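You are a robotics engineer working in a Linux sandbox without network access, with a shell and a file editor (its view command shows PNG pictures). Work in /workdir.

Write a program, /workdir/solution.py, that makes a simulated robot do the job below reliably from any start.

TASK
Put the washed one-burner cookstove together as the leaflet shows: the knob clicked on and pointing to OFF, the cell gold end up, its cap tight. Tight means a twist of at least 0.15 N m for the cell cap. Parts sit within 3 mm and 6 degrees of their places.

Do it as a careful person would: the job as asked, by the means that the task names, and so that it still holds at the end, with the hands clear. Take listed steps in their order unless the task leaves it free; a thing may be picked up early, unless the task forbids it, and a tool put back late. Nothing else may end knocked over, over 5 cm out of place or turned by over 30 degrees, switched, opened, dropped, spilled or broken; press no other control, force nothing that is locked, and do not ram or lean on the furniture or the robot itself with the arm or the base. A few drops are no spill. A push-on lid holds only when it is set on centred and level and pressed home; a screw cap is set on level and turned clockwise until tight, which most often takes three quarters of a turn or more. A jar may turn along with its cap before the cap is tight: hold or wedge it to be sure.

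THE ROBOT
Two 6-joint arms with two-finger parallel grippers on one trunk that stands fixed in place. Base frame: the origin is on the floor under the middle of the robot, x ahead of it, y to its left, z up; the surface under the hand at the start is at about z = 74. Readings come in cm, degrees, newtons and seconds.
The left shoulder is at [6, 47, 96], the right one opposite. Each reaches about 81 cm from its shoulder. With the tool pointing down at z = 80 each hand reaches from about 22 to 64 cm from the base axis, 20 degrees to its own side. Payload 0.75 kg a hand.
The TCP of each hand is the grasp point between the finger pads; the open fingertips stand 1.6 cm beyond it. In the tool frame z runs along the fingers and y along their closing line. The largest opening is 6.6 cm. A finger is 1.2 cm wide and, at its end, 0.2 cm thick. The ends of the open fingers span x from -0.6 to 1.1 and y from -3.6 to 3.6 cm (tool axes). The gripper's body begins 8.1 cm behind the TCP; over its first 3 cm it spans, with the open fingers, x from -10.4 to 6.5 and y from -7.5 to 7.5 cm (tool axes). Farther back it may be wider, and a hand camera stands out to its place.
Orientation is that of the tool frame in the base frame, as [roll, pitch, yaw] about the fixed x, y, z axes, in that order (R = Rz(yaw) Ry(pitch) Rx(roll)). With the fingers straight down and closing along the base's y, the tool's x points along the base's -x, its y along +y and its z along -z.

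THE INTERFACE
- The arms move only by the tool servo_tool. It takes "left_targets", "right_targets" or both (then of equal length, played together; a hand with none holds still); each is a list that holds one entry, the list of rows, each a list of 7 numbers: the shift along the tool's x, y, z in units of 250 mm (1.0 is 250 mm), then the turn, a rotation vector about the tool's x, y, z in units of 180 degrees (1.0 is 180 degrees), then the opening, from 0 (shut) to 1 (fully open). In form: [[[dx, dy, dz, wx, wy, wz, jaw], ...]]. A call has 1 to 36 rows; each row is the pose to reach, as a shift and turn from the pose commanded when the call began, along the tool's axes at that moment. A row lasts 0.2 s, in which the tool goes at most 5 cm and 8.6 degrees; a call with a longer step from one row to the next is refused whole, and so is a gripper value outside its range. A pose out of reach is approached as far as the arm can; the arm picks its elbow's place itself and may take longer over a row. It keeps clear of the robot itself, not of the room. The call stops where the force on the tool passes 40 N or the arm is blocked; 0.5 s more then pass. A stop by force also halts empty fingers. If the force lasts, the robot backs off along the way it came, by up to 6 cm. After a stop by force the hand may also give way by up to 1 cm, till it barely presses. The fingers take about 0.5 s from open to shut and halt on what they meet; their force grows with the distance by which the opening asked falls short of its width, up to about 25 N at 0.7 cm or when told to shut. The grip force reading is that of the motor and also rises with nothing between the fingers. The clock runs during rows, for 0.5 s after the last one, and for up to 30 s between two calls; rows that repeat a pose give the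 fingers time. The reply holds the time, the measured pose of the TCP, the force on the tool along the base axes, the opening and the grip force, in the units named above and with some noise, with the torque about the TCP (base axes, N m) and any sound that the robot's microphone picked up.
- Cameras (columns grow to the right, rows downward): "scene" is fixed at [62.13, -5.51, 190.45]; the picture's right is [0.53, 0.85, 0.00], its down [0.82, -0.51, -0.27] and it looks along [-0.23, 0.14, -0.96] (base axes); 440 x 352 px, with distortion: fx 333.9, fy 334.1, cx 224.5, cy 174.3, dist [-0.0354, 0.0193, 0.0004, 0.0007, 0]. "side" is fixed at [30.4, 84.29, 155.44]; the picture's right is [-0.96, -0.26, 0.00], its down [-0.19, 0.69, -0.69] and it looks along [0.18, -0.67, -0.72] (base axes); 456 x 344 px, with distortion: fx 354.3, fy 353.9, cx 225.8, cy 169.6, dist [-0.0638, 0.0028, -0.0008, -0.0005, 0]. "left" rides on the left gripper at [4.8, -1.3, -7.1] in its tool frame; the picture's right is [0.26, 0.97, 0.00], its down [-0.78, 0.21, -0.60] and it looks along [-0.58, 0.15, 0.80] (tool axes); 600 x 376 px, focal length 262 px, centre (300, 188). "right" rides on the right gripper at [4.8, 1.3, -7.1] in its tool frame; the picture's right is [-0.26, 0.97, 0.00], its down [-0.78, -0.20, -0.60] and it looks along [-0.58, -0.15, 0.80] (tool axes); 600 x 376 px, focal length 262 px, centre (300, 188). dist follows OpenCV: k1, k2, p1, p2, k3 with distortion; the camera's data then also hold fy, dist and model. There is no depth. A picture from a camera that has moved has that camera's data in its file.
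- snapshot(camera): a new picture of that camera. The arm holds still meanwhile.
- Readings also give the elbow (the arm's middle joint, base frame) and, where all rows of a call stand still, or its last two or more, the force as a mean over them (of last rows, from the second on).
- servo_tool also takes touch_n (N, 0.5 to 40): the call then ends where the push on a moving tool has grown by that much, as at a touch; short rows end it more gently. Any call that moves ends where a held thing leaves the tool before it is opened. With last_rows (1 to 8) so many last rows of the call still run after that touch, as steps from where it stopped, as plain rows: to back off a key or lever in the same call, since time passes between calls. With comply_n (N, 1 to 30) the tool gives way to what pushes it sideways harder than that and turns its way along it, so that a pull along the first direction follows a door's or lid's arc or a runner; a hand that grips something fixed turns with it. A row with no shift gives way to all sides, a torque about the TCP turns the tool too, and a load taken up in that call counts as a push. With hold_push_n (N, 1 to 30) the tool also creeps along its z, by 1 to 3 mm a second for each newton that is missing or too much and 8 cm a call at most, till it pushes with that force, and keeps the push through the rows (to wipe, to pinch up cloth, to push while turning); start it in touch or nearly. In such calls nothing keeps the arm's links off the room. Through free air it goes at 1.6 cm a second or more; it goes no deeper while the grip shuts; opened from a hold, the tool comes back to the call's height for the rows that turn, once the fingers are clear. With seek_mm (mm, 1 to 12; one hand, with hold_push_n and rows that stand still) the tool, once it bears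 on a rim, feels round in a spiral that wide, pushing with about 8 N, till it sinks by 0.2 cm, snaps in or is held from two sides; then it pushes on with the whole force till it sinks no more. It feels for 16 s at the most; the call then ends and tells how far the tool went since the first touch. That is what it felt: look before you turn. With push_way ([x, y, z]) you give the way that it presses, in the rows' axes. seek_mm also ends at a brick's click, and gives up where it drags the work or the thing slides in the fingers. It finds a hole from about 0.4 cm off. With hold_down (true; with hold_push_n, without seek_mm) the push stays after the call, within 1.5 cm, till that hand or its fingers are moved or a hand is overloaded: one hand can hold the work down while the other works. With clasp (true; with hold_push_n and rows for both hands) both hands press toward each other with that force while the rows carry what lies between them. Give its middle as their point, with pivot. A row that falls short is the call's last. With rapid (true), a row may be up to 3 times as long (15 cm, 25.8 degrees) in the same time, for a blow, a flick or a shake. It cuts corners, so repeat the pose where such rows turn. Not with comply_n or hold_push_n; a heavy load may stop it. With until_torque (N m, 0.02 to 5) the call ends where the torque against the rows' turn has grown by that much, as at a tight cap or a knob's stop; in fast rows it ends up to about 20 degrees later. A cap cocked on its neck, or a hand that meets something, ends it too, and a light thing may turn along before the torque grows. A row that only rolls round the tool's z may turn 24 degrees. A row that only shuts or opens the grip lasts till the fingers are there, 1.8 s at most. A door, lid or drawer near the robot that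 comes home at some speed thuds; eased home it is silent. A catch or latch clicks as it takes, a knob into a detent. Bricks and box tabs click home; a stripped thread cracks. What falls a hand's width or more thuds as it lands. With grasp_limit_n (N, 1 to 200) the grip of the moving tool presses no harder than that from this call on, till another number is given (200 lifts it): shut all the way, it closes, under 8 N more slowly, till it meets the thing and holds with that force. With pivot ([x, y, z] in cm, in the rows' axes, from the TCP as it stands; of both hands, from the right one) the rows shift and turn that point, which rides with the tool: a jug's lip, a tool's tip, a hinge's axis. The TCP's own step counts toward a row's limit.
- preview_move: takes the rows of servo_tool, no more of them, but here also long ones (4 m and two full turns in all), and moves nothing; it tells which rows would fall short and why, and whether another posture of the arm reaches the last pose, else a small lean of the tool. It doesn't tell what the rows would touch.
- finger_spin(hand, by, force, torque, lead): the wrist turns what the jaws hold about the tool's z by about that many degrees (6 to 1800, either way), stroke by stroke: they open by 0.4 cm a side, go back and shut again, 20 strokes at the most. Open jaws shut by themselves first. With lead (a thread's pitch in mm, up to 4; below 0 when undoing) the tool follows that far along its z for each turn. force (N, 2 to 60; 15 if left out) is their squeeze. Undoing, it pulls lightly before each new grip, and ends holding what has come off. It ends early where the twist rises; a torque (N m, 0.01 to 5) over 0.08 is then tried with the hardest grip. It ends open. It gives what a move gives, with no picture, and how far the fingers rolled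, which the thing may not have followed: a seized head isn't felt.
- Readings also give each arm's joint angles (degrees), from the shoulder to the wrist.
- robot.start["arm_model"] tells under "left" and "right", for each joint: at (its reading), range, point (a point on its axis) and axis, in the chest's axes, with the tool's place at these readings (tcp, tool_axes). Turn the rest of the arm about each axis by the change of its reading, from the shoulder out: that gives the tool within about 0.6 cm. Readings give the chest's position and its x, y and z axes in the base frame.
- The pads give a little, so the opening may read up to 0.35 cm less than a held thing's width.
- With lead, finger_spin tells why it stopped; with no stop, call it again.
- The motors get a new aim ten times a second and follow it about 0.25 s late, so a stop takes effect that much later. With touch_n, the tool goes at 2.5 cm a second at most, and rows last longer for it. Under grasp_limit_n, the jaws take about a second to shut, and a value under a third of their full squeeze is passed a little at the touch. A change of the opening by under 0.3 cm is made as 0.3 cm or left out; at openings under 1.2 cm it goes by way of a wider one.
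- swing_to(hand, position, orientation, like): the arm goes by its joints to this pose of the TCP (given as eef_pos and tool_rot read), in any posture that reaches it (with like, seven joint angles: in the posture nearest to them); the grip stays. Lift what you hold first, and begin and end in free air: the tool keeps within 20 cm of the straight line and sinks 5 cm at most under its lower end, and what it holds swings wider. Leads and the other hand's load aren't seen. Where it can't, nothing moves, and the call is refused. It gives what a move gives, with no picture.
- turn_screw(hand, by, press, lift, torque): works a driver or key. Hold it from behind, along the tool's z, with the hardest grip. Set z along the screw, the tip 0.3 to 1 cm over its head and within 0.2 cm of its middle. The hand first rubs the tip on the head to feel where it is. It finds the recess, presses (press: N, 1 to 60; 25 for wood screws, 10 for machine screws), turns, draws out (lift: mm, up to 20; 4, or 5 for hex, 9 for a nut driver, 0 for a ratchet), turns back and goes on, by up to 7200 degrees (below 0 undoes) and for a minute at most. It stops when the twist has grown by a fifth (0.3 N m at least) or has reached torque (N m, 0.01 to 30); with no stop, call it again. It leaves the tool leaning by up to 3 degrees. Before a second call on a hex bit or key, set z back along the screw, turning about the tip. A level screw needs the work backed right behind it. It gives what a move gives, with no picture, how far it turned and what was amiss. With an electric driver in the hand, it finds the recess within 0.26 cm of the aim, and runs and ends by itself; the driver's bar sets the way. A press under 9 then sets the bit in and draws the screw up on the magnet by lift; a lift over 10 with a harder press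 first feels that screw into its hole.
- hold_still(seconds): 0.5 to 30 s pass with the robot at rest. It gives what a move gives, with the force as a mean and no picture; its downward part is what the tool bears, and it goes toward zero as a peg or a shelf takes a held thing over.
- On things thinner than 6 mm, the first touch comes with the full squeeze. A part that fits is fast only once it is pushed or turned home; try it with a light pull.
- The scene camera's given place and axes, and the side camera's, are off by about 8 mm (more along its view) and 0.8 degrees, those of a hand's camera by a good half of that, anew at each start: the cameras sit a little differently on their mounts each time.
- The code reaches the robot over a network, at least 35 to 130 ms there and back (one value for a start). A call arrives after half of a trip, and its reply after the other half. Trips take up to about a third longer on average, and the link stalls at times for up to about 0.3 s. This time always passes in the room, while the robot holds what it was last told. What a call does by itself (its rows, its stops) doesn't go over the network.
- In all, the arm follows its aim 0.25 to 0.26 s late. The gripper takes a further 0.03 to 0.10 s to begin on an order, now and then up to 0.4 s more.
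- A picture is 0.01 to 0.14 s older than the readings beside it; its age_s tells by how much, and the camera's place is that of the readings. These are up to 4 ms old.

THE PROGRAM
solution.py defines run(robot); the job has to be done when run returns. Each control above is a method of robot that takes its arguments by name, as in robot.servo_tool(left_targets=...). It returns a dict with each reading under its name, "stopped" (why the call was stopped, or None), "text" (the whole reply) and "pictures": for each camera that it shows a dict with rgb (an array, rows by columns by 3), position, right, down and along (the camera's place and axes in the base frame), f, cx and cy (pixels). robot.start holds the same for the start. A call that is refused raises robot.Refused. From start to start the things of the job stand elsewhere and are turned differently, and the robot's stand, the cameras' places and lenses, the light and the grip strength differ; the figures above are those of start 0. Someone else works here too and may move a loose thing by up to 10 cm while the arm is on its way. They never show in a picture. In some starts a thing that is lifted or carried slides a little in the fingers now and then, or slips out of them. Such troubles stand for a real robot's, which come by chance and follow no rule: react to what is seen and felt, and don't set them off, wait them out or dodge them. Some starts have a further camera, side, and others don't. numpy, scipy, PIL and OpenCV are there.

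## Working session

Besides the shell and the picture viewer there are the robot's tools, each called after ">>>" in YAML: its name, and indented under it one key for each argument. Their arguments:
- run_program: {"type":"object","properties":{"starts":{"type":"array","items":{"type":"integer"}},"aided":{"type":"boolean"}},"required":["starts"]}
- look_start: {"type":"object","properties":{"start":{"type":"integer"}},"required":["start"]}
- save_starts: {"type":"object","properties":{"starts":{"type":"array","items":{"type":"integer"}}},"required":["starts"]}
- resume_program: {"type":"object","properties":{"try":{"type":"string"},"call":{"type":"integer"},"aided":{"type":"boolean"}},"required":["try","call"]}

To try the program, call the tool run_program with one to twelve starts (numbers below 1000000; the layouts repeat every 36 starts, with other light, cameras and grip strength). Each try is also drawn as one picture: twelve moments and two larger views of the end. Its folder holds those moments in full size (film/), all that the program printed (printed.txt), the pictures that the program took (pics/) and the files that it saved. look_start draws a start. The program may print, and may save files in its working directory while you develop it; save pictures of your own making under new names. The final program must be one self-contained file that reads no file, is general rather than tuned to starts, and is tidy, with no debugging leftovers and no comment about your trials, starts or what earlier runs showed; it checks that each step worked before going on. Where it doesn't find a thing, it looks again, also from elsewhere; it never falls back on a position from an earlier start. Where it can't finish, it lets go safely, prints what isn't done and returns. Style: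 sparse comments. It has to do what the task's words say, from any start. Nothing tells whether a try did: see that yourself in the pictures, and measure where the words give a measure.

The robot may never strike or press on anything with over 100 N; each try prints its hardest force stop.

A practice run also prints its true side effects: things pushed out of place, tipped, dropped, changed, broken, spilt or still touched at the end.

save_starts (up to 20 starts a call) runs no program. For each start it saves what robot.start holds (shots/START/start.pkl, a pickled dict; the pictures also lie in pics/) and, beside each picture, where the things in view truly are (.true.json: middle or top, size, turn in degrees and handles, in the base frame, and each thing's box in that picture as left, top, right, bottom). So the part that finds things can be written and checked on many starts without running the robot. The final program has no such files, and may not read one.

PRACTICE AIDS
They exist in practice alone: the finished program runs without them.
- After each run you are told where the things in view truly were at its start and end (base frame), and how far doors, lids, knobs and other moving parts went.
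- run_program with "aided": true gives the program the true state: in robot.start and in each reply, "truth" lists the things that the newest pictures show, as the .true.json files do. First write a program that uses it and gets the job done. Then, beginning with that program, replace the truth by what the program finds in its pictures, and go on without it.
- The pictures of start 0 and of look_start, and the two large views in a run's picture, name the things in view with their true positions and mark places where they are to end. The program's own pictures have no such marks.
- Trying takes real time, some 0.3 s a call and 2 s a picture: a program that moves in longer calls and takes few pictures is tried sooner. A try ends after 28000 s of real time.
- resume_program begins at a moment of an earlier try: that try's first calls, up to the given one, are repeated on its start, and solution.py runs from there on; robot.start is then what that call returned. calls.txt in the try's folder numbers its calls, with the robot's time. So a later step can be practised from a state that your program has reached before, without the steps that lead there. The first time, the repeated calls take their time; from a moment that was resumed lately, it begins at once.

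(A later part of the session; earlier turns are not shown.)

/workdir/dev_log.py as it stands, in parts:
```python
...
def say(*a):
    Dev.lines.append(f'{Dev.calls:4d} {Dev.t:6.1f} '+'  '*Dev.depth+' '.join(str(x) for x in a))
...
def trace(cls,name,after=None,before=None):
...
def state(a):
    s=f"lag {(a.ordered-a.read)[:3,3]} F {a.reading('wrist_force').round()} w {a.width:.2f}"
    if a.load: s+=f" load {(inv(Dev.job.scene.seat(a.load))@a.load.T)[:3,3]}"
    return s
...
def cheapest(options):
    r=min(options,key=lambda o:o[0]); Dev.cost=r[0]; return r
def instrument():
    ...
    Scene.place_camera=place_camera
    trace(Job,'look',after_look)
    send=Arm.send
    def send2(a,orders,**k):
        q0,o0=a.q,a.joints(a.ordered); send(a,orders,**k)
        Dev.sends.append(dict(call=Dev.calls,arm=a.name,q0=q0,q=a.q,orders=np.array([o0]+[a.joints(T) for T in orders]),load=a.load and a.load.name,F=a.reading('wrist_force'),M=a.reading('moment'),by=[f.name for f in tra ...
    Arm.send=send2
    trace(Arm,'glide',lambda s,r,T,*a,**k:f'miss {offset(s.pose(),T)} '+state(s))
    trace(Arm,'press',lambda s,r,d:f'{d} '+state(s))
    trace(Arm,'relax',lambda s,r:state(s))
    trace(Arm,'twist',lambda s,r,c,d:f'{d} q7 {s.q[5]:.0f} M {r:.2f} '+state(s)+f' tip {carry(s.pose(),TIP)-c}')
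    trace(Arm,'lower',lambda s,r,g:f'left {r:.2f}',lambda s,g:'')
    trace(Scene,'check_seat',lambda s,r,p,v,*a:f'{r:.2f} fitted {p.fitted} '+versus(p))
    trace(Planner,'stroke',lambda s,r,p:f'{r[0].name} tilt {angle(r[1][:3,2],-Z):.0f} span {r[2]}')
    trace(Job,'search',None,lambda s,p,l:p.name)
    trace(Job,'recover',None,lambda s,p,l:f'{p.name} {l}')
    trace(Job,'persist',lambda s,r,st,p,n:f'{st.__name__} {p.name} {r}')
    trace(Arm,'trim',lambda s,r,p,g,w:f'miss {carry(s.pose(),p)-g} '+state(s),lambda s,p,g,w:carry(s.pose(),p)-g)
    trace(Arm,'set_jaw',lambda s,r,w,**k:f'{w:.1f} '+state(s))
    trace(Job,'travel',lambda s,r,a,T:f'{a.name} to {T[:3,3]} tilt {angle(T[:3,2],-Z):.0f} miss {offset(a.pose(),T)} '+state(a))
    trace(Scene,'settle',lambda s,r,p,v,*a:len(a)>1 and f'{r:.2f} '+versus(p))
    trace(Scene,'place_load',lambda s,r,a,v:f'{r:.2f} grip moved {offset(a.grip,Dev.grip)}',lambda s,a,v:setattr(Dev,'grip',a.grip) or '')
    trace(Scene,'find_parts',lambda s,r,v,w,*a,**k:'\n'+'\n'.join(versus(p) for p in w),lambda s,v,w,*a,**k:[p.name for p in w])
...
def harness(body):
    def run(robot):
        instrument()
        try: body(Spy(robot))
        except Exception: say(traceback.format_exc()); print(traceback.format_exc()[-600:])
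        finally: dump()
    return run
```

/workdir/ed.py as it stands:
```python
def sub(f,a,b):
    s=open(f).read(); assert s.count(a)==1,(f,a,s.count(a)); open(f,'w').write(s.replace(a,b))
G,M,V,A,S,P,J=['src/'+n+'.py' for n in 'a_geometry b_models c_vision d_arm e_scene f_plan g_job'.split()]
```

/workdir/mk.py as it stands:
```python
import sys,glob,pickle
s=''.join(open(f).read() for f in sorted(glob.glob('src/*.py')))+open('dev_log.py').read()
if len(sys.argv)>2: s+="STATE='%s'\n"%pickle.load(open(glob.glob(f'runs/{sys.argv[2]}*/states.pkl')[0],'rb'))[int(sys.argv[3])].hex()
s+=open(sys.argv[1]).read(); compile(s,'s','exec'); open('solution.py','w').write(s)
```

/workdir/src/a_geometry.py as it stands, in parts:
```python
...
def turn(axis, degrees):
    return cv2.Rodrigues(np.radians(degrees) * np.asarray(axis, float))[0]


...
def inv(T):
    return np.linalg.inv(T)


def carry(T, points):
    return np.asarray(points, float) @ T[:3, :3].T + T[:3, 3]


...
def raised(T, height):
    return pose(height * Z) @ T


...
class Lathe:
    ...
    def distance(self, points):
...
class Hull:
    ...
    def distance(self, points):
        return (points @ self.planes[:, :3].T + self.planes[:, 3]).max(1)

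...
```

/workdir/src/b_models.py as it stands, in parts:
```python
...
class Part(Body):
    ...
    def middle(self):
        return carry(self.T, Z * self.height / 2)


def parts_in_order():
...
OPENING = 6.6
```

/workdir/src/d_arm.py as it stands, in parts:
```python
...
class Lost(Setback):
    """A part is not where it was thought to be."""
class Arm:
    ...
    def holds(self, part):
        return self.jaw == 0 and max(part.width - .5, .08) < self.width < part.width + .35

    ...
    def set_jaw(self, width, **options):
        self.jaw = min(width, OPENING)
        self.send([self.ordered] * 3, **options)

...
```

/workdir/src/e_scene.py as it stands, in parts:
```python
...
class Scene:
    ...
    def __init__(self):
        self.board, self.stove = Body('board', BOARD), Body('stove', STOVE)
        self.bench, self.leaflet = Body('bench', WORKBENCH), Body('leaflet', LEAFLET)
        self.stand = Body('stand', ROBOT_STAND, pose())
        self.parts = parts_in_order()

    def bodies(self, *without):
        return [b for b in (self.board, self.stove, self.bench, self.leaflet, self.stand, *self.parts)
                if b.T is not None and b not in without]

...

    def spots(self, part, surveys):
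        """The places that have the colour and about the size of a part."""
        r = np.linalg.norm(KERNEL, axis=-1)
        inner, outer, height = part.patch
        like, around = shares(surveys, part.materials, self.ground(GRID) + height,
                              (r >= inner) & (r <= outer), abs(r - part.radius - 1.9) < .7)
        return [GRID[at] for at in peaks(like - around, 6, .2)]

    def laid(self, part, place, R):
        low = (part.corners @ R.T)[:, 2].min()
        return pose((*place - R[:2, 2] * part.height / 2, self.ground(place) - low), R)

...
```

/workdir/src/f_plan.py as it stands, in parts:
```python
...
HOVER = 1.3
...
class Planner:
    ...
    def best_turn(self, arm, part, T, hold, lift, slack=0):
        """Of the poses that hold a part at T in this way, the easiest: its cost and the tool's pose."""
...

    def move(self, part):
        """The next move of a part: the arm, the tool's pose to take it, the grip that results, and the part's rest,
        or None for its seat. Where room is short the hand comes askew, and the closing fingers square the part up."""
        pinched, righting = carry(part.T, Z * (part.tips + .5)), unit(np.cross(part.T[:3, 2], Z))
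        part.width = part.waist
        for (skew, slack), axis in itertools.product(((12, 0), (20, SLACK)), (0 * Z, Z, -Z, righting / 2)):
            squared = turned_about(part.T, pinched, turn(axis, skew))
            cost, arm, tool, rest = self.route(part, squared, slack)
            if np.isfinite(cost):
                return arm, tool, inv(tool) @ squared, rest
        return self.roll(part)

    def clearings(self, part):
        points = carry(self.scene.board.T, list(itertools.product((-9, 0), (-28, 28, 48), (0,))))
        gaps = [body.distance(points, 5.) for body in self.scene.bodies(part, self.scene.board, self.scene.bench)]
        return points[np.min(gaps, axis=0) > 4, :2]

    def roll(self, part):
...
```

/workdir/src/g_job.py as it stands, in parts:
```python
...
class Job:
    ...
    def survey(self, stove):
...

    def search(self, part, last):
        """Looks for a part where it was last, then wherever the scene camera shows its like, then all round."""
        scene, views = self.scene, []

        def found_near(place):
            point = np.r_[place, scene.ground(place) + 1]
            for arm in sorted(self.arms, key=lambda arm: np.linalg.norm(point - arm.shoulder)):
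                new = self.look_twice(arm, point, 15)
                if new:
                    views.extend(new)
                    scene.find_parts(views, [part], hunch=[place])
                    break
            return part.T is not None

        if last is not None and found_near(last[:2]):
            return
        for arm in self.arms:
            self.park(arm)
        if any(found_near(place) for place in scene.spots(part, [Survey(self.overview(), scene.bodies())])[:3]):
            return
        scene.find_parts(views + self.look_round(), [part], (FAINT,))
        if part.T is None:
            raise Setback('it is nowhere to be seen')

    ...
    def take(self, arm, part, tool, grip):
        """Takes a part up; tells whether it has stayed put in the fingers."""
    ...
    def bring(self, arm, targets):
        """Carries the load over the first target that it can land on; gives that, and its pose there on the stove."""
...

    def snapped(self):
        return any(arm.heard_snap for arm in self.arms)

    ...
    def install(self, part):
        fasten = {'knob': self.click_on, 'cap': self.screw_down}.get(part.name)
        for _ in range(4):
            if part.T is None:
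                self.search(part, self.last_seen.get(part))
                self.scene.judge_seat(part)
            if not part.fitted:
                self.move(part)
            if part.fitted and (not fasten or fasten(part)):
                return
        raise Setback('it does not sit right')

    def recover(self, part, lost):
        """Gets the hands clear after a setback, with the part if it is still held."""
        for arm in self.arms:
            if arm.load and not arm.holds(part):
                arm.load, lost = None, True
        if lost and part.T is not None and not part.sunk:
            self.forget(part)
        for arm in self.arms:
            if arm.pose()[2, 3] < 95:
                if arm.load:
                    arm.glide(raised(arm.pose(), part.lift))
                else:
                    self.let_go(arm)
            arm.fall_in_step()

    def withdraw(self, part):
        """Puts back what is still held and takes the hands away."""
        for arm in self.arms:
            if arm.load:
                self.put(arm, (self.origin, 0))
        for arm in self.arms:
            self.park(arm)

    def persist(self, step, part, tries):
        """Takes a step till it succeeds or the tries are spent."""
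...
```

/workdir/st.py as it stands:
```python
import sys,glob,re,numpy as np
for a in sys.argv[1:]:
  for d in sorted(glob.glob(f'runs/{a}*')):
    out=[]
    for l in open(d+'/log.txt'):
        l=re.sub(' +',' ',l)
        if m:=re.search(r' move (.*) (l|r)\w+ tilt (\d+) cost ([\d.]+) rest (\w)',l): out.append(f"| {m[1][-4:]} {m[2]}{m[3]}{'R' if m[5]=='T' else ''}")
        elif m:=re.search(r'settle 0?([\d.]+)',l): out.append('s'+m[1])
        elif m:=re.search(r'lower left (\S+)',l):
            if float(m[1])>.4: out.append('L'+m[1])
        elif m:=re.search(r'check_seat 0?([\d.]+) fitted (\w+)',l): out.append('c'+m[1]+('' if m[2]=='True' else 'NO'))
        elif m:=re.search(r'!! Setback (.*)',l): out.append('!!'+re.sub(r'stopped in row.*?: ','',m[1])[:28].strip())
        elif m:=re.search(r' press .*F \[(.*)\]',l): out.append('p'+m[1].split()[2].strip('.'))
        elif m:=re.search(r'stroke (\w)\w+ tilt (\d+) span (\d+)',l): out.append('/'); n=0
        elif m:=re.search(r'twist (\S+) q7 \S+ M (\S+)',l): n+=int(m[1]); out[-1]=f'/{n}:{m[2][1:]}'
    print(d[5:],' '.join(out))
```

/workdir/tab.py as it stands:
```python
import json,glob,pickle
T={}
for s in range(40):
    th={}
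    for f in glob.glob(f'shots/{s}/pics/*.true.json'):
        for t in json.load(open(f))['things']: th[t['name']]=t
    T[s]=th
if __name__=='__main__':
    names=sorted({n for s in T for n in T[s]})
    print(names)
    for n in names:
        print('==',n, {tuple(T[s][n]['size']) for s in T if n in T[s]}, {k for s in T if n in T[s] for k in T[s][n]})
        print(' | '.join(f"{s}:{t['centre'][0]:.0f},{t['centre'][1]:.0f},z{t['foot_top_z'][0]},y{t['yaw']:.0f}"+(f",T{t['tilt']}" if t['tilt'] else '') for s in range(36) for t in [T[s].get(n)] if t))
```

```bash
cd /workdir && export OMP_NUM_THREADS=1 && python3 - <<'EOF'
from tab import T
import numpy as np
R={'mixing tube':2.9,'brass burner ring':2.9,'burner top':2}
g=[]
for s in range(36):
    t=T[s]
    g.append(min(np.hypot(*np.subtract(t[n]['centre'],t['pan support']['centre'])[:2])-8.86-r for n,r in R.items() if n in t))
print(np.sort(g).round(1)[:10])
EOF
cat > e7.py <<'EOF'
from ed import *
sub(P,"""        points = carry(self.scene.board.T, list(itertools.product((-9, 0), (-28, 28, 48), (0,))))
        gaps = [body.distance(points, 5.) for body in self.scene.bodies(part, self.scene.board, self.scene.bench)]
        return points[np.min(gaps, axis=0) > 4, :2]
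""",'''        places = ((-9, 0), (-28, 28, 48)) if part.radius < 5 else ((-4, 5), (53, 60, 67))
        points = carry(self.scene.board.T, list(itertools.product(*places, (0,))))
        gaps = [body.distance(points, 15.) for body in self.scene.bodies(part, self.scene.board, self.scene.bench)]
        return points[np.min(gaps, axis=0) > part.radius + 3, :2]

    def clear_away(self, part):
        """A move that takes a part to an open place."""
        options = [(np.inf, None)]
        for arm, (awkward, hold) in itertools.product(self.arms, holds(part)):
            cost, tool = self.best_turn(arm, part, part.T, hold, part.lift)
            for place in self.clearings(part) if tool is not None else ():
                rest = self.scene.laid(part, place, np.eye(3))
                landing = self.best_turn(arm, part, rest, hold, HOVER)[0]
                options.append((awkward + cost + landing, (arm, tool, inv(hold), (rest, 0))))
        move = cheapest(options)[1]
        if move is None:
            raise Lost('no grip in reach takes it')
        return move
''')
sub(S,"""    def spots(self, part, surveys):""",'''    def hemmed_in(self, part):
        """Whether a part lies in or against the ring of the loose pan support, where it would catch on the prongs."""
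        support = self.support
        return (part is not support and support.T is not None and not support.fitted
                and np.hypot(*(part.middle() - support.middle())[:2]) < support.radius + part.radius + 1.2)

    def spots(self, part, surveys):''')
sub(S,"""        self.parts = parts_in_order()
""","""        self.parts = parts_in_order()
        self.support = next(part for part in self.parts if part.name == 'pan support')
""")
sub(J,"""    def move(self, part):
        arm, rest = next((arm for arm in self.arms if arm.load), None), None
        if arm is None:
            arm, tool, grip, rest = self.planner.move(part)
""","""    def move(self, part, plan):
        arm, rest = next((arm for arm in self.arms if arm.load), None), None
        if arm is None:
            if self.scene.hemmed_in(part):
                self.persist(self.set_aside, self.scene.support, 3)
            arm, tool, grip, rest = plan(part)
""")
sub(J,"""    def snapped(self):""","""    def set_aside(self, part):
        self.withdraw(part)
        if part.T is None:
            self.search(part)
        self.move(part, self.planner.clear_away)

    def snapped(self):""")
sub(J,"self.search(part, self.last_seen.get(part))","self.search(part)")
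sub(J,"                self.move(part)\n","                self.move(part, self.planner.move)\n")
sub(J,"def search(self, part, last):","def search(self, part):")
sub(J,"if last is not None and found_near(last[:2]):","if part in self.last_seen and found_near(self.last_seen[part][:2]):")
sub(J,"if arm.load and not arm.holds(part):","if arm.load and not arm.holds(arm.load):")
sub('dev_log.py',"trace(Job,'search',None,lambda s,p,l:p.name)","trace(Job,'search',None,lambda s,p:p.name); trace(Job,'set_aside',None,lambda s,p:p.name)")
sub('dev_log.py',"lambda s,r,d:f'{d} '+state(s))\n    trace(Arm,'relax'","lambda s,r,d:f'{d} '+state(s))\n    trace(Arm,'relax'")
EOF
python3 e7.py
cat > dev_hem.py <<'EOF'
def body(robot):
    job=Job(robot); sc=job.scene; job.survey(sc.stove); rng=np.random.default_rng(int(sc.board.T[0,3]*1000)); k=rng.integers(1,4)
    for i,p in enumerate(sc.parts):
        if i==k:
            try:
                arm,tool,grip,rest=job.planner.move(p); job.take(arm,p,tool,grip)
                goal=sc.laid(p,sc.support.middle()[:2]+turn(Z,rng.uniform(0,360))[:2,0]*rng.uniform(0,6),np.eye(3))
                job.bring(arm,((raised(goal,6.5),0),)); arm.set_jaw(OPENING); say('DROPPED',p.name)
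            except Setback: pass
            job.recover(p,True)
        if not job.persist(job.install,p,8): break
    job.withdraw(p)
run=harness(body)
EOF
python3 mk.py dev_hem.py
```

```text
[2.8 3.  3.2 3.4 3.7 4.2 4.4 4.5 4.5 4.6]
```

>>> run_program:
  starts: [24,29,4,8,26,33]
  aided: true

```text
start 24: the program ran to its end; ended at 725 s after 447 calls; force stops 0; side effects: none; picture: runs/041_start24/film.png
truly, at the start (base frame, cm): drip dish middle [55.5, -26.3, 76.0], turned -96.0 degrees; mixing tube middle [34.0, 17.5, 78.1], turned -90.0 degrees; brass burner ring middle [34.4, 40.8, 75.6], turned 56.0 degrees; burner top middle [46.0, 38.8, 76.1], turned -89.0 degrees; pan support middle [50.5, 24.0, 78.7], turned -90.0 degrees; knob collar middle [38.5, -22.0, 76.3], turned -90.0 degrees; igniter cell middle [30.6, -45.5, 76.5], turned -127.0 degrees; burner knob middle [27.4, -8.7, 76.1], turned -154.0 degrees; cell cap middle [43.8, -42.7, 76.4], turned -54.0 degrees; one-burner stove body middle [46.2, -3.3, 79.9], turned -90.0 degrees; burner parts board middle [45.0, -2.0, 75.7], turned -90.0 degrees
truly, at the end (base frame, cm): drip dish middle [50.4, -1.9, 83.0], turned -98.0 degrees; mixing tube middle [50.3, -2.0, 82.9], turned -28.0 degrees; brass burner ring middle [50.4, -2.0, 86.1], turned 51.0 degrees; burner top middle [50.4, -2.0, 87.2], turned 21.0 degrees; pan support middle [50.4, -1.9, 85.7], turned 90.0 degrees; knob collar middle [36.3, 4.5, 82.6], turned -89.0 degrees; igniter cell middle [36.3, -9.5, 81.9], turned -86.0 degrees; burner knob middle [36.3, 4.5, 84.5], turned -90.0 degrees; cell cap middle [36.3, -9.5, 83.6], turned -25.0 degrees

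start 29: the program ran to its end; ended at 775 s after 482 calls; force stops 0; side effects: none; picture: runs/041_start29/film.png
truly, at the start (base frame, cm): drip dish middle [57.0, -21.5, 76.0], turned -90.0 degrees; mixing tube middle [33.8, 20.8, 78.1], turned -122.0 degrees; brass burner ring middle [40.5, 47.3, 75.0], turned -144.0 degrees; burner top middle [36.5, 33.0, 76.1], turned 6.0 degrees; pan support middle [55.5, 29.0, 78.7], turned -90.0 degrees; knob collar middle [43.5, -17.0, 76.3], turned -90.0 degrees; igniter cell middle [34.1, -12.8, 77.7], turned 147.0 degrees; burner knob middle [45.2, -40.6, 75.4], turned 170.0 degrees; cell cap middle [36.4, -32.4, 76.4], turned -124.0 degrees; one-burner stove body middle [51.2, 1.8, 79.9], turned -90.0 degrees; burner parts board middle [50.0, 3.0, 75.7], turned -90.0 degrees
truly, at the end (base frame, cm): drip dish middle [55.3, 3.2, 83.0], turned -104.0 degrees; mixing tube middle [55.3, 3.0, 82.9], turned 106.0 degrees; brass burner ring middle [55.2, 3.0, 86.1], turned -98.0 degrees; burner top middle [55.2, 2.9, 87.2], turned 138.0 degrees; pan support middle [55.2, 2.9, 85.7], turned 90.0 degrees; knob collar middle [41.2, 9.6, 82.6], turned -123.0 degrees; igniter cell middle [41.3, -4.4, 81.9], turned 146.0 degrees; burner knob middle [41.3, 9.6, 84.5], turned -91.0 degrees; cell cap middle [41.3, -4.4, 83.6], turned -119.0 degrees

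start 4: the program ran to its end; ended at 669 s after 435 calls; force stops 0; side effects: none; picture: runs/041_start4/film.png
truly, at the start (base frame, cm): drip dish middle [59.6, -34.1, 76.0], turned 85.0 degrees; mixing tube middle [39.0, 12.5, 78.1], turned -90.0 degrees; brass burner ring middle [34.4, 27.2, 76.2], turned 48.0 degrees; burner top middle [43.0, 32.1, 76.1], turned 74.0 degrees; pan support middle [55.5, 19.0, 78.7], turned -90.0 degrees; knob collar middle [43.5, -27.0, 76.3], turned -90.0 degrees; igniter cell middle [36.1, -36.0, 77.7], turned 117.0 degrees; burner knob middle [45.8, -35.8, 76.6], turned 3.0 degrees; cell cap middle [33.6, -29.3, 76.4], turned 81.0 degrees; one-burner stove body middle [51.2, -8.2, 79.9], turned -90.0 degrees; burner parts board middle [50.0, -7.0, 75.7], turned -90.0 degrees
truly, at the end (base frame, cm): drip dish middle [55.4, -6.9, 83.0], turned 93.0 degrees; mixing tube middle [55.3, -7.0, 82.9], turned -107.0 degrees; brass burner ring middle [55.3, -6.9, 86.1], turned 151.0 degrees; burner top middle [55.2, -6.9, 87.2], turned -53.0 degrees; pan support middle [55.2, -6.8, 85.7], turned 180.0 degrees; knob collar middle [41.4, -0.4, 82.6], turned -43.0 degrees; igniter cell middle [41.3, -14.4, 81.9], turned 139.0 degrees; burner knob middle [41.3, -0.4, 84.5], turned -92.0 degrees; cell cap middle [41.3, -14.4, 83.6], turned 65.0 degrees

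start 8: the program ran to its end; ended at 668 s after 417 calls; force stops 0; side effects: none; picture: runs/041_start8/film.png
truly, at the start (base frame, cm): drip dish middle [56.6, -27.7, 76.0], turned -95.0 degrees; mixing tube middle [29.2, 15.3, 78.1], turned 177.0 degrees; brass burner ring middle [30.4, 28.5, 76.2], turned -32.0 degrees; burner top middle [32.4, 41.1, 74.9], turned -132.0 degrees; pan support middle [50.5, 28.6, 78.7], turned 110.0 degrees; knob collar middle [38.5, -22.0, 76.3], turned -90.0 degrees; igniter cell middle [28.8, -18.8, 77.7], turned -53.0 degrees; burner knob middle [50.1, -44.3, 76.1], turned -12.0 degrees; cell cap middle [39.6, -33.0, 76.4], turned -166.0 degrees; one-burner stove body middle [46.2, -3.2, 79.9], turned -90.0 degrees; burner parts board middle [45.0, -2.0, 75.7], turned -90.0 degrees
truly, at the end (base frame, cm): drip dish middle [50.3, -2.0, 83.0], turned -83.0 degrees; mixing tube middle [50.3, -2.0, 82.9], turned 155.0 degrees; brass burner ring middle [50.4, -2.0, 86.1], turned -179.0 degrees; burner top middle [50.4, -2.0, 87.2], turned -82.0 degrees; pan support middle [50.4, -2.0, 85.7], turned 90.0 degrees; knob collar middle [36.2, 4.5, 82.6], turned -69.0 degrees; igniter cell middle [36.3, -9.4, 81.9], turned -50.0 degrees; burner knob middle [36.3, 4.5, 84.5], turned -91.0 degrees; cell cap middle [36.3, -9.5, 83.6], turned -180.0 degrees
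brass ring: it needs another grip

start 26: the program ran to its end; ended at 778 s after 479 calls; force stops 0; side effects: none; picture: runs/041_start26/film.png
truly, at the start (base frame, cm): drip dish middle [54.5, -25.6, 76.0], turned 174.0 degrees; mixing tube middle [34.0, 27.5, 78.1], turned -90.0 degrees; brass burner ring middle [32.7, 38.2, 76.2], turned -179.0 degrees; burner top middle [45.8, 48.6, 76.1], turned -156.0 degrees; pan support middle [50.5, 34.0, 78.7], turned -90.0 degrees; knob collar middle [38.5, -12.0, 76.3], turned -90.0 degrees; igniter cell middle [29.0, 0.3, 77.7], turned 41.0 degrees; burner knob middle [41.6, -35.3, 75.4], turned 89.0 degrees; cell cap middle [28.8, -6.2, 76.4], turned -92.0 degrees; one-burner stove body middle [46.2, 6.8, 79.9], turned -90.0 degrees; burner parts board middle [45.0, 8.0, 75.7], turned -90.0 degrees
truly, at the end (base frame, cm): drip dish middle [50.3, 8.0, 83.0], turned -114.0 degrees; mixing tube middle [50.3, 7.9, 82.9], turned -103.0 degrees; brass burner ring middle [50.3, 7.9, 86.1], turned 159.0 degrees; burner top middle [50.4, 7.9, 87.2], turned 169.0 degrees; pan support middle [50.4, 8.0, 85.7], turned -180.0 degrees; knob collar middle [36.3, 14.4, 82.6], turned -166.0 degrees; igniter cell middle [36.3, 0.4, 81.9], turned 23.0 degrees; burner knob middle [36.2, 14.4, 84.5], turned -90.0 degrees; cell cap middle [36.3, 0.4, 83.6], turned -119.0 degrees; roti box handle middle [42.5, -74.5, 76.1], turned -90.0 degrees; one-burner stove body middle [46.3, 6.7, 79.9], turned -90.0 degrees; ghee pot middle [50.5, -77.5, 76.1], turned -90.0 degrees
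pan support: stopped in row 8 (left hand): the held thing left the tool; the commanded pose is now the measured one

start 33: the program ran to its end; ended at 803 s after 527 calls; force stops 0; side effects: none; picture: runs/041_start33/film.png
truly, at the start (base frame, cm): drip dish middle [63.6, -13.6, 76.0], turned -112.0 degrees; mixing tube middle [44.0, 32.5, 78.1], turned -90.0 degrees; brass burner ring middle [49.8, 54.9, 75.8], turned 106.0 degrees; burner top middle [42.0, 52.9, 76.1], turned -12.0 degrees; pan support middle [60.5, 39.0, 78.7], turned -90.0 degrees; knob collar middle [48.5, -7.0, 76.3], turned -90.0 degrees; igniter cell middle [48.4, -21.4, 77.7], turned -55.0 degrees; burner knob middle [37.2, -8.6, 76.1], turned -72.0 degrees; cell cap middle [41.4, -29.5, 75.8], turned 14.0 degrees; one-burner stove body middle [56.2, 11.8, 79.9], turned -90.0 degrees; burner parts board middle [55.0, 13.0, 75.7], turned -90.0 degrees
truly, at the end (base frame, cm): drip dish middle [60.3, 13.1, 83.0], turned -61.0 degrees; mixing tube middle [60.3, 13.0, 82.9], turned -90.0 degrees; brass burner ring middle [60.4, 12.9, 86.1], turned 29.0 degrees; burner top middle [60.4, 12.9, 87.2], turned 7.0 degrees; pan support middle [60.2, 12.9, 85.7], turned -90.0 degrees; knob collar middle [46.3, 19.4, 82.6], turned -55.0 degrees; igniter cell middle [46.3, 5.4, 81.9], turned -15.0 degrees; burner knob middle [46.3, 19.4, 84.5], turned -90.0 degrees; cell cap middle [46.3, 5.4, 83.6], turned 108.0 degrees; roti box handle middle [52.5, -69.5, 76.1], turned -90.0 degrees
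```

```bash
cd /workdir; python3 st.py 041; for d in runs/041*; do echo $d $(grep -c set_aside $d/log.txt) $(grep -E "check_seat.*knob|press " $d/log.txt | sed -E 's/.*check_seat (\S+).* yaw (\S+) .* y(\S+) err.*/q\1:\2(\3)/; s/.*press.*/P/'); done; ls -la runs/041_start8/log.pkl
```

```text
041_start24 | dish r33 s.82 c.79 | tube l30 s.65 c.71 | ring l12 s.64 s.88 s.70 | ring l23 s.80 c.75 |  top l30 s.80 c.88 | port l24 s.64 c.78 | llar r12 s.73 c.88 | knob l10 s.68 c.79 c.75 p20 p25 p30 c.80 | cell r0 s.77 c.80 | cap r0 s.59 c.69 /330:.06 /330:.03 /109:.40 /18:.45
041_start26 | dish r33 s.83 c.83 | tube l6 s.86 c.52 | ring l6 s.78 s.86 s.86 | ring l6 s.76 c.77 |  top l6 s.88 c.80 | port l0 s.84 !!travel the held thing left t | port l0 s.85 c.75 | llar r30 s.79 c.87 | knob r35 s.81 c.78 c.80 c.82 p19 c.85 | cell l0 s.72 c.73 | cap r0 s.71 c.64 /320:.07 /320:.07 /135:.36 /13:.37
041_start29 | dish r33 s.77 c.79 | tube l30 s.55 s.80 s.75 | tube l44 s.66 c.65 | ring l30 s.76 c.87 |  top l30 s.88 c.90 | port l24 s.82 c.80 | llar r24 s.79 c.88 | knob r6R s.73 s.79 | knob l6 s.77 c.82 c.75 c.77 p17 p25 c.84 | cell r0 s.82 L0.47 c.69 | cap r0 s.72 c.62 /330:.04 /330:.05 /119:.37 /13:.40
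041_start33 | dish r33 s.78 c.86 | tube l24 s.80 c.70 | ring l13 s.88 c.80 |  top l24 s.93 s.82 s.82 |  top l24 s.79 c.86 | port l18 s.84 c.85 | llar r35R s.79 s.83 | llar l6 s.85 c.86 | knob l34 s.67 c.79NO c.85NO | knob l0 s.80 c.80 c.69 p23 p28 c.80 | cell r24 s.73 c.78 | cap r10 s.80 c.77 /170:.08 /170:.09 /170:.03 /170:.02 /78:.35 /13:.69
041_start4 | dish r33 s.69 c.82 | tube r30 s.80 c.62 | ring l45 s.72 c.72 |  top l46 s.61 c.64 | port l35R s.78 s.82 | port r18 s.80 c.79 | llar r6 s.69 c.76 | knob r10 s.77 c.72 c.74 p18 p19 p25 p27 c.73 | cell r0 s.71 c.69 | cap r0 s.68 c.56 /330:.09 /330:.10 /109:.35 /13:.65
041_start8 | dish r33 s.75 c.61 | tube r24 s.70 c.54 | ring l30 s.91 !!grasp it needs another grip | ring l30 s.91 c.89 |  top l30 s.74 c.88 | port l24 s.87 c.82 | llar r5 s.74 c.73 | knob r32 s.77 c.78 c.81 p18 c.85 | cell r0 s.68 c.73 | cap r0 s.67 c.59 /320:.11 /320:.12 /158:.52 /23:.47
runs/041_start24 1 q0.79:-0.2(-89.0) q0.75:0.1(-89.0) P P P q0.80:-0.1(-90.0)
runs/041_start26 1 q0.78:-1.3(-91.0) q0.80:-1.0(-91.0) q0.82:-0.5(-91.0) P q0.85:-0.6(-90.0)
runs/041_start29 1 q0.82:0.2(-90.0) q0.75:1.1(-90.0) q0.77:0.0(-91.0) P P q0.84:-0.8(-91.0)
runs/041_start33 1 q0.79:-6.1(-96.0) q0.85:-6.2(-96.0) q0.80:-0.5(-90.0) q0.69:-0.1(-90.0) P P q0.80:-0.5(-90.0)
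runs/041_start4 0 q0.72:-1.0(-90.0) q0.74:-0.2(-91.0) P P P P q0.73:-1.5(-92.0)
runs/041_start8 0 q0.78:-1.5(-91.0) q0.81:-0.9(-91.0) P q0.85:-0.9(-91.0)
-rw-r--r-- 1 agent agent 8120311 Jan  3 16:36 runs/041_start8/log.pkl
```

```bash
cd /workdir && cat src/*.py > solution.py && cp -r src /tmp/src_042 && python3 -c "import solution" && python3 -m pyflakes solution.py 2>/dev/null; wc -l solution.py; grep -n "truth\|open(" solution.py
```

```text
1615 solution.py
```

>>> run_program:
  starts: [300,301,302,303,304,305,306,307,308,309,310,311]

```text
start 300: the program ran to its end; ended at 707 s after 454 calls; force stops 0; side effects: none; picture: runs/042_start300/film.png
truly, at the start (base frame, cm): drip dish middle [61.7, -17.3, 76.0], turned 13.0 degrees; mixing tube middle [34.8, 26.1, 78.1], turned -153.0 degrees; brass burner ring middle [35.1, 39.7, 76.2], turned 26.0 degrees; burner top middle [39.9, 52.3, 74.9], turned -138.0 degrees; pan support middle [52.3, 37.5, 78.7], turned -8.0 degrees; knob collar middle [43.5, -12.0, 76.3], turned -90.0 degrees; igniter cell middle [38.7, -35.7, 76.5], turned -77.0 degrees; burner knob middle [36.7, -27.3, 76.6], turned -81.0 degrees; cell cap middle [54.1, -30.7, 76.4], turned -49.0 degrees; one-burner stove body middle [51.2, 6.8, 79.9], turned -90.0 degrees; burner parts board middle [50.0, 8.0, 75.7], turned -90.0 degrees
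truly, at the end (base frame, cm): drip dish middle [55.3, 8.1, 83.0], turned 9.0 degrees; mixing tube middle [55.3, 7.9, 82.9], turned -170.0 degrees; brass burner ring middle [55.2, 8.0, 86.1], turned -45.0 degrees; burner top middle [55.2, 8.1, 87.2], turned 134.0 degrees; pan support middle [55.1, 8.0, 85.7], turned 0.0 degrees; knob collar middle [41.3, 14.5, 82.6], turned -152.0 degrees; igniter cell middle [41.2, 0.5, 81.9], turned -48.0 degrees; burner knob middle [41.2, 14.5, 84.5], turned -90.0 degrees; cell cap middle [41.2, 0.5, 83.6], turned -49.0 degrees; roti box handle middle [47.5, -74.5, 76.1], turned -90.0 degrees
The stove is put together.

start 301: the program ran to its end; ended at 716 s after 464 calls; force stops 0; side effects: none; picture: runs/042_start301/film.png
truly, at the start (base frame, cm): drip dish middle [64.0, -33.9, 76.0], turned -88.0 degrees; mixing tube middle [51.3, 33.6, 78.1], turned 16.0 degrees; brass burner ring middle [39.0, 21.5, 76.2], turned -90.0 degrees; burner top middle [36.8, 31.6, 76.1], turned 6.0 degrees; pan support middle [55.5, 19.0, 78.7], turned -90.0 degrees; knob collar middle [43.5, -27.0, 76.3], turned -90.0 degrees; igniter cell middle [43.1, -43.1, 77.7], turned -176.0 degrees; burner knob middle [32.1, -23.4, 76.0], turned -110.0 degrees; cell cap middle [44.4, -49.3, 75.9], turned -23.0 degrees; one-burner stove body middle [51.2, -8.3, 79.9], turned -90.0 degrees; burner parts board middle [50.0, -7.0, 75.7], turned -90.0 degrees
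truly, at the end (base frame, cm): drip dish middle [55.4, -6.9, 83.0], turned -64.0 degrees; mixing tube middle [55.3, -6.9, 82.9], turned 98.0 degrees; brass burner ring middle [55.3, -6.9, 86.1], turned 178.0 degrees; burner top middle [55.3, -7.0, 87.2], turned -135.0 degrees; pan support middle [55.3, -6.8, 85.7], turned 180.0 degrees; knob collar middle [41.4, -0.4, 82.6], turned -58.0 degrees; igniter cell middle [41.4, -14.4, 81.9], turned -135.0 degrees; burner knob middle [41.3, -0.4, 84.5], turned -90.0 degrees; cell cap middle [41.3, -14.4, 83.6], turned 29.0 degrees
The stove is put together.

start 302: the program ran to its end; ended at 665 s after 410 calls; force stops 0; side effects: none; picture: runs/042_start302/film.png
truly, at the start (base frame, cm): drip dish middle [56.7, -25.0, 76.0], turned 113.0 degrees; mixing tube middle [31.8, 47.3, 76.9], turned 166.0 degrees; brass burner ring middle [31.8, 30.4, 76.2], turned -57.0 degrees; burner top middle [45.0, 45.2, 75.1], turned -106.0 degrees; pan support middle [48.1, 28.4, 78.7], turned 167.0 degrees; knob collar middle [38.5, -17.0, 76.3], turned -90.0 degrees; igniter cell middle [37.1, -40.8, 75.3], turned -177.0 degrees; burner knob middle [48.4, -39.5, 76.1], turned -94.0 degrees; cell cap middle [28.8, -36.1, 76.4], turned -91.0 degrees; one-burner stove body middle [46.2, 1.8, 79.9], turned -90.0 degrees; burner parts board middle [45.0, 3.0, 75.7], turned -90.0 degrees
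truly, at the end (base frame, cm): drip dish middle [50.3, 3.1, 83.0], turned 105.0 degrees; mixing tube middle [50.3, 3.0, 82.9], turned 170.0 degrees; brass burner ring middle [50.3, 3.0, 86.1], turned -29.0 degrees; burner top middle [50.3, 3.0, 87.2], turned 161.0 degrees; pan support middle [50.3, 2.9, 85.7], turned -180.0 degrees; knob collar middle [36.2, 9.6, 82.6], turned -102.0 degrees; igniter cell middle [36.3, -4.4, 81.9], turned -47.0 degrees; burner knob middle [36.3, 9.6, 84.5], turned -90.0 degrees; cell cap middle [36.2, -4.4, 83.6], turned -76.0 degrees; roti box handle middle [42.5, -79.5, 76.1], turned -90.0 degrees
cell: it needs another grip
The stove is put together.

start 303: the program ran to its end; ended at 728 s after 436 calls; force stops 0; side effects: none; picture: runs/042_start303/film.png
truly, at the start (base frame, cm): drip dish middle [63.0, -26.6, 76.0], turned -140.0 degrees; mixing tube middle [47.1, 45.6, 76.9], turned -9.0 degrees; brass burner ring middle [32.6, 38.5, 75.8], turned 12.0 degrees; burner top middle [32.3, 10.9, 75.1], turned 10.0 degrees; pan support middle [55.5, 29.0, 78.7], turned -90.0 degrees; knob collar middle [43.5, -17.0, 76.3], turned -90.0 degrees; igniter cell middle [32.2, -28.1, 76.5], turned -28.0 degrees; burner knob middle [42.9, -23.6, 76.6], turned 44.0 degrees; cell cap middle [48.0, -37.4, 76.4], turned 119.0 degrees; one-burner stove body middle [51.2, 1.8, 79.9], turned -90.0 degrees; burner parts board middle [50.0, 3.0, 75.7], turned -90.0 degrees
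truly, at the end (base frame, cm): drip dish middle [55.3, 3.1, 83.0], turned -135.0 degrees; mixing tube middle [55.3, 3.0, 82.9], turned -88.0 degrees; brass burner ring middle [55.3, 3.1, 86.1], turned 106.0 degrees; burner top middle [55.3, 3.0, 87.2], turned -99.0 degrees; pan support middle [55.2, 3.0, 85.7], turned -90.0 degrees; knob collar middle [41.3, 9.6, 82.6], turned -147.0 degrees; igniter cell middle [41.2, -4.4, 81.9], turned -15.0 degrees; burner knob middle [41.3, 9.6, 84.5], turned -90.0 degrees; cell cap middle [41.2, -4.4, 83.6], turned 127.0 degrees
knob: it is not where it was seen
The stove is put together.

start 304: the program ran to its end; ended at 890 s after 564 calls; force stops 0; side effects: none; picture: runs/042_start304/film.png
truly, at the start (base frame, cm): drip dish middle [60.7, -31.8, 76.0], turned -99.0 degrees; mixing tube middle [44.0, 27.5, 78.1], turned -90.0 degrees; brass burner ring middle [37.8, 36.3, 75.9], turned -175.0 degrees; burner top middle [40.2, 44.1, 76.1], turned 93.0 degrees; pan support middle [59.0, 43.3, 78.7], turned 180.0 degrees; knob collar middle [48.5, -12.0, 76.3], turned -90.0 degrees; igniter cell middle [48.1, -35.2, 76.5], turned -128.0 degrees; burner knob middle [39.7, -12.6, 76.6], turned 55.0 degrees; cell cap middle [48.1, -25.3, 76.4], turned -30.0 degrees; one-burner stove body middle [56.2, 6.8, 79.9], turned -90.0 degrees; burner parts board middle [55.0, 8.0, 75.7], turned -90.0 degrees
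truly, at the end (base frame, cm): drip dish middle [60.1, 8.1, 83.0], turned -7.0 degrees; mixing tube middle [60.1, 8.0, 82.9], turned -179.0 degrees; brass burner ring middle [60.1, 7.9, 86.1], turned -44.0 degrees; burner top middle [60.1, 7.9, 87.2], turned -77.0 degrees; pan support middle [60.0, 7.9, 85.7], turned -180.0 degrees; knob collar middle [46.1, 14.6, 82.6], turned -136.0 degrees; igniter cell middle [46.1, 0.6, 81.9], turned -92.0 degrees; burner knob middle [46.1, 14.5, 84.5], turned -90.0 degrees; cell cap middle [46.1, 0.5, 83.6], turned -20.0 degrees
drip dish: stopped in row 9 (right hand): the held thing left the tool; the commanded pose is now the measured one
The stove is put together.

start 305: the program ran to its end; ended at 652 s after 412 calls; force stops 0; side effects: none; picture: runs/042_start305/film.png
truly, at the start (base frame, cm): drip dish middle [60.5, -29.9, 76.0], turned 89.0 degrees; mixing tube middle [38.1, 23.0, 78.1], turned -150.0 degrees; brass burner ring middle [41.9, 42.0, 75.0], turned -139.0 degrees; burner top middle [32.3, 12.6, 75.1], turned -27.0 degrees; pan support middle [55.5, 24.0, 78.7], turned -90.0 degrees; knob collar middle [43.5, -22.0, 76.3], turned -90.0 degrees; igniter cell middle [47.6, -35.7, 77.7], turned -77.0 degrees; burner knob middle [36.0, -32.2, 76.6], turned 33.0 degrees; cell cap middle [51.5, -42.3, 76.4], turned -10.0 degrees; one-burner stove body middle [51.2, -3.2, 79.9], turned -90.0 degrees; burner parts board middle [50.0, -2.0, 75.7], turned -90.0 degrees
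truly, at the end (base frame, cm): drip dish middle [55.3, -1.8, 83.0], turned 82.0 degrees; mixing tube middle [55.3, -1.9, 82.9], turned 103.0 degrees; brass burner ring middle [55.4, -1.9, 86.1], turned 73.0 degrees; burner top middle [55.4, -1.8, 87.2], turned -56.0 degrees; pan support middle [55.4, -1.8, 85.7], turned -90.0 degrees; knob collar middle [41.3, 4.5, 82.6], turned -97.0 degrees; igniter cell middle [41.3, -9.5, 81.9], turned -51.0 degrees; burner knob middle [41.3, 4.5, 84.5], turned -90.0 degrees; cell cap middle [41.3, -9.5, 83.6], turned 10.0 degrees
The stove is put together.

start 306: the program ran to its end; ended at 721 s after 449 calls; force stops 0; side effects: none; picture: runs/042_start306/film.png
truly, at the start (base frame, cm): drip dish middle [57.2, -17.6, 76.0], turned 169.0 degrees; mixing tube middle [34.0, 27.5, 78.1], turned -90.0 degrees; brass burner ring middle [34.0, 36.5, 76.2], turned -90.0 degrees; burner top middle [28.7, 45.0, 76.1], turned -10.0 degrees; pan support middle [50.0, 39.3, 78.7], turned -2.0 degrees; knob collar middle [38.5, -12.0, 76.3], turned -90.0 degrees; igniter cell middle [41.7, -37.1, 75.3], turned 180.0 degrees; burner knob middle [30.3, -18.7, 76.6], turned 85.0 degrees; cell cap middle [49.9, -34.5, 75.8], turned -71.0 degrees; one-burner stove body middle [46.2, 6.8, 79.9], turned -90.0 degrees; burner parts board middle [45.0, 8.0, 75.7], turned -90.0 degrees
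truly, at the end (base frame, cm): drip dish middle [50.2, 8.2, 83.0], turned 157.0 degrees; mixing tube middle [50.3, 8.0, 82.9], turned -95.0 degrees; brass burner ring middle [50.3, 8.1, 86.1], turned -122.0 degrees; burner top middle [50.4, 8.0, 87.2], turned -162.0 degrees; pan support middle [50.1, 8.0, 85.7], turned 0.0 degrees; knob collar middle [36.2, 14.6, 82.6], turned -163.0 degrees; igniter cell middle [36.3, 0.6, 81.9], turned -139.0 degrees; burner knob middle [36.2, 14.6, 84.5], turned -90.0 degrees; cell cap middle [36.2, 0.6, 83.6], turned -16.0 degrees; roti box handle middle [42.5, -74.5, 76.1], turned -90.0 degrees; one-burner stove body middle [46.2, 6.8, 79.9], turned -90.0 degrees
The stove is put together.

start 307: the program ran to its end; ended at 639 s after 405 calls; force stops 0; side effects: none; picture: runs/042_start307/film.png
truly, at the start (base frame, cm): drip dish middle [56.5, -14.8, 76.0], turned -39.0 degrees; mixing tube middle [37.1, 31.3, 78.1], turned -177.0 degrees; brass burner ring middle [28.7, 41.4, 76.2], turned 119.0 degrees; burner top middle [37.3, 53.2, 76.1], turned 34.0 degrees; pan support middle [50.5, 39.0, 78.7], turned -90.0 degrees; knob collar middle [38.5, -7.0, 76.3], turned -90.0 degrees; igniter cell middle [33.1, -26.0, 77.7], turned -163.0 degrees; burner knob middle [35.3, -18.0, 76.6], turned -41.0 degrees; cell cap middle [40.6, -30.8, 75.2], turned 129.0 degrees; one-burner stove body middle [46.2, 11.8, 79.9], turned -90.0 degrees; burner parts board middle [45.0, 13.0, 75.7], turned -90.0 degrees
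truly, at the end (base frame, cm): drip dish middle [50.3, 13.0, 83.0], turned -68.0 degrees; mixing tube middle [50.2, 13.0, 82.9], turned 172.0 degrees; brass burner ring middle [50.2, 13.0, 86.1], turned 102.0 degrees; burner top middle [50.2, 13.0, 87.2], turned -22.0 degrees; pan support middle [50.1, 13.0, 85.7], turned -91.0 degrees; knob collar middle [36.3, 19.4, 82.6], turned -63.0 degrees; igniter cell middle [36.2, 5.5, 81.9], turned -152.0 degrees; burner knob middle [36.2, 19.5, 84.5], turned -91.0 degrees; cell cap middle [36.2, 5.5, 83.6], turned 134.0 degrees; roti box handle middle [42.5, -69.5, 76.1], turned -90.0 degrees; one-burner stove body middle [46.2, 11.7, 79.9], turned -90.0 degrees; ghee pot middle [50.5, -72.5, 76.1], turned -90.0 degrees; burner parts board middle [45.0, 13.0, 75.7], turned -90.0 degrees
The stove is put together.

start 308: the program ran to its end; ended at 708 s after 432 calls; force stops 0; side effects: none; picture: runs/042_start308/film.png
truly, at the start (base frame, cm): drip dish middle [68.0, -20.0, 76.0], turned 44.0 degrees; mixing tube middle [44.0, 32.5, 78.1], turned -90.0 degrees; brass burner ring middle [40.8, 42.1, 76.2], turned 47.0 degrees; burner top middle [51.0, 56.5, 74.9], turned 106.0 degrees; pan support middle [60.5, 39.0, 78.7], turned -90.0 degrees; knob collar middle [48.5, -7.0, 76.3], turned -90.0 degrees; igniter cell middle [51.3, -22.4, 77.7], turned -42.0 degrees; burner knob middle [41.4, -8.5, 76.6], turned -81.0 degrees; cell cap middle [37.1, -23.4, 75.9], turned 75.0 degrees; one-burner stove body middle [56.2, 11.8, 79.9], turned -90.0 degrees; burner parts board middle [55.0, 13.0, 75.7], turned -90.0 degrees
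truly, at the end (base frame, cm): drip dish middle [60.2, 13.0, 83.0], turned 34.0 degrees; mixing tube middle [60.3, 12.9, 82.9], turned -73.0 degrees; brass burner ring middle [60.3, 12.9, 86.1], turned 170.0 degrees; burner top middle [60.3, 12.9, 87.2], turned 97.0 degrees; pan support middle [60.3, 12.8, 85.7], turned -90.0 degrees; knob collar middle [46.3, 19.4, 82.6], turned -58.0 degrees; igniter cell middle [46.3, 5.4, 81.9], turned 4.0 degrees; burner knob middle [46.2, 19.4, 84.5], turned -90.0 degrees; cell cap middle [46.2, 5.4, 83.6], turned -60.0 degrees; roti box handle middle [52.5, -69.5, 76.1], turned -90.0 degrees
The stove is put together.

start 309: the program ran to its end; ended at 697 s after 440 calls; force stops 0; side effects: none; picture: runs/042_start309/film.png
truly, at the start (base frame, cm): drip dish middle [53.4, -25.8, 76.0], turned -89.0 degrees; mixing tube middle [29.0, 15.0, 78.1], turned 82.0 degrees; brass burner ring middle [28.9, 24.5, 76.2], turned 132.0 degrees; burner top middle [35.9, 42.3, 74.9], turned -49.0 degrees; pan support middle [50.5, 24.0, 78.7], turned -90.0 degrees; knob collar middle [38.5, -22.0, 76.3], turned -90.0 degrees; igniter cell middle [48.3, -47.5, 75.3], turned 0.0 degrees; burner knob middle [27.1, -13.9, 76.1], turned -128.0 degrees; cell cap middle [37.3, -39.9, 76.4], turned 72.0 degrees; one-burner stove body middle [46.2, -3.2, 79.9], turned -90.0 degrees; burner parts board middle [45.0, -2.0, 75.7], turned -90.0 degrees
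truly, at the end (base frame, cm): drip dish middle [50.2, -2.0, 83.0], turned -102.0 degrees; mixing tube middle [50.2, -2.0, 82.9], turned 56.0 degrees; brass burner ring middle [50.3, -2.1, 86.1], turned -123.0 degrees; burner top middle [50.3, -2.0, 87.2], turned 101.0 degrees; pan support middle [50.2, -1.8, 85.7], turned 180.0 degrees; knob collar middle [36.3, 4.6, 82.6], turned -75.0 degrees; igniter cell middle [36.2, -9.5, 81.9], turned 126.0 degrees; burner knob middle [36.2, 4.5, 84.5], turned -90.0 degrees; cell cap middle [36.2, -9.5, 83.6], turned 93.0 degrees
The stove is put together.

start 310: the program ran to its end; ended at 652 s after 430 calls; force stops 0; side effects: none; picture: runs/042_start310/film.png
truly, at the start (base frame, cm): drip dish middle [55.5, -23.7, 76.0], turned -126.0 degrees; mixing tube middle [34.0, 27.5, 78.1], turned -90.0 degrees; brass burner ring middle [30.9, 35.8, 76.2], turned 46.0 degrees; burner top middle [38.3, 52.1, 74.9], turned 96.0 degrees; pan support middle [50.5, 34.0, 78.7], turned -90.0 degrees; knob collar middle [38.5, -12.0, 76.3], turned -90.0 degrees; igniter cell middle [40.8, -26.7, 77.7], turned -17.0 degrees; burner knob middle [29.8, -19.7, 76.6], turned -133.0 degrees; cell cap middle [40.2, -19.6, 76.4], turned 156.0 degrees; one-burner stove body middle [46.2, 6.8, 79.9], turned -90.0 degrees; burner parts board middle [45.0, 8.0, 75.7], turned -90.0 degrees
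truly, at the end (base frame, cm): drip dish middle [50.4, 8.2, 83.0], turned -143.0 degrees; mixing tube middle [50.2, 8.0, 82.9], turned -100.0 degrees; brass burner ring middle [50.2, 8.0, 86.1], turned 75.0 degrees; burner top middle [50.2, 7.9, 87.2], turned 71.0 degrees; pan support middle [50.3, 8.0, 85.7], turned -90.0 degrees; knob collar middle [36.2, 14.6, 82.6], turned -157.0 degrees; igniter cell middle [36.3, 0.6, 81.9], turned 15.0 degrees; burner knob middle [36.3, 14.6, 84.5], turned -89.0 degrees; cell cap middle [36.2, 0.6, 83.6], turned 147.0 degrees; roti box handle middle [42.5, -74.5, 76.1], turned -90.0 degrees; one-burner stove body middle [46.2, 6.8, 79.9], turned -90.0 degrees
The stove is put together.

start 311: the program ran to its end; ended at 742 s after 477 calls; force stops 0; side effects: none; picture: runs/042_start311/film.png
truly, at the start (base frame, cm): drip dish middle [54.1, -32.4, 76.0], turned -45.0 degrees; mixing tube middle [29.7, 20.0, 78.1], turned -96.0 degrees; brass burner ring middle [30.4, 32.3, 76.2], turned -157.0 degrees; burner top middle [39.4, 45.2, 75.1], turned 93.0 degrees; pan support middle [50.5, 29.0, 78.7], turned -90.0 degrees; knob collar middle [38.5, -17.0, 76.3], turned -90.0 degrees; igniter cell middle [32.9, -30.3, 77.7], turned 127.0 degrees; burner knob middle [30.2, -40.6, 75.4], turned -9.0 degrees; cell cap middle [37.3, -40.4, 75.2], turned 31.0 degrees; one-burner stove body middle [46.2, 1.8, 79.9], turned -90.0 degrees; burner parts board middle [45.0, 3.0, 75.7], turned -90.0 degrees
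truly, at the end (base frame, cm): drip dish middle [50.4, 3.0, 83.0], turned -51.0 degrees; mixing tube middle [50.3, 3.0, 82.9], turned -72.0 degrees; brass burner ring middle [50.3, 3.0, 86.1], turned -130.0 degrees; burner top middle [50.4, 2.9, 87.2], turned -10.0 degrees; pan support middle [50.2, 2.9, 85.7], turned -89.0 degrees; knob collar middle [36.3, 9.5, 82.6], turned -105.0 degrees; igniter cell middle [36.3, -4.5, 81.9], turned 145.0 degrees; burner knob middle [36.3, 9.5, 84.5], turned -90.0 degrees; cell cap middle [36.3, -4.5, 83.6], turned 37.0 degrees; roti box handle middle [42.5, -79.5, 76.1], turned -90.0 degrees
brass ring: stopped in row 8 (left hand): the held thing left the tool; the commanded pose is now the measured one
burner top: stopped in row 5 (left hand): the held thing left the tool; the commanded pose is now the measured one
The stove is put together.
```

```bash
cd /workdir; ls runs/042_start311 runs/042_start311/film | head -30; ls runs/042_start311/pics | wc -l; tail -14 runs/042_start311/calls.txt | cut -c1-220; cat runs/042_start311/printed.txt | tail -5
```

```text
runs/042_start311:
calls.txt
film
film.png
pics
printed.txt
solution.py

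runs/042_start311/film:
00_0s.png
01_21s.png
02_57s.png
03_102s.png
04_128s.png
05_168s.png
06_248s.png
07_315s.png
08_390s.png
09_485s.png
10_668s.png
11_742s.png
178
464 713.5 s servo_tool
465 715.7 s servo_tool
466 721.2 s servo_tool
467 722.4 s servo_tool
468 722.5 s snapshot
469 724.5 s servo_tool
470 725.7 s servo_tool
471 727.4 s servo_tool
472 728.8 s servo_tool
473 729.8 s servo_tool
474 730.9 s servo_tool
475 732.3 s servo_tool
476 734.4 s servo_tool
477 741.8 s servo_tool
brass ring: stopped in row 8 (left hand): the held thing left the tool; the commanded pose is now the measured one
burner top: stopped in row 5 (left hand): the held thing left the tool; the commanded pose is now the measured one
The stove is put together.
```

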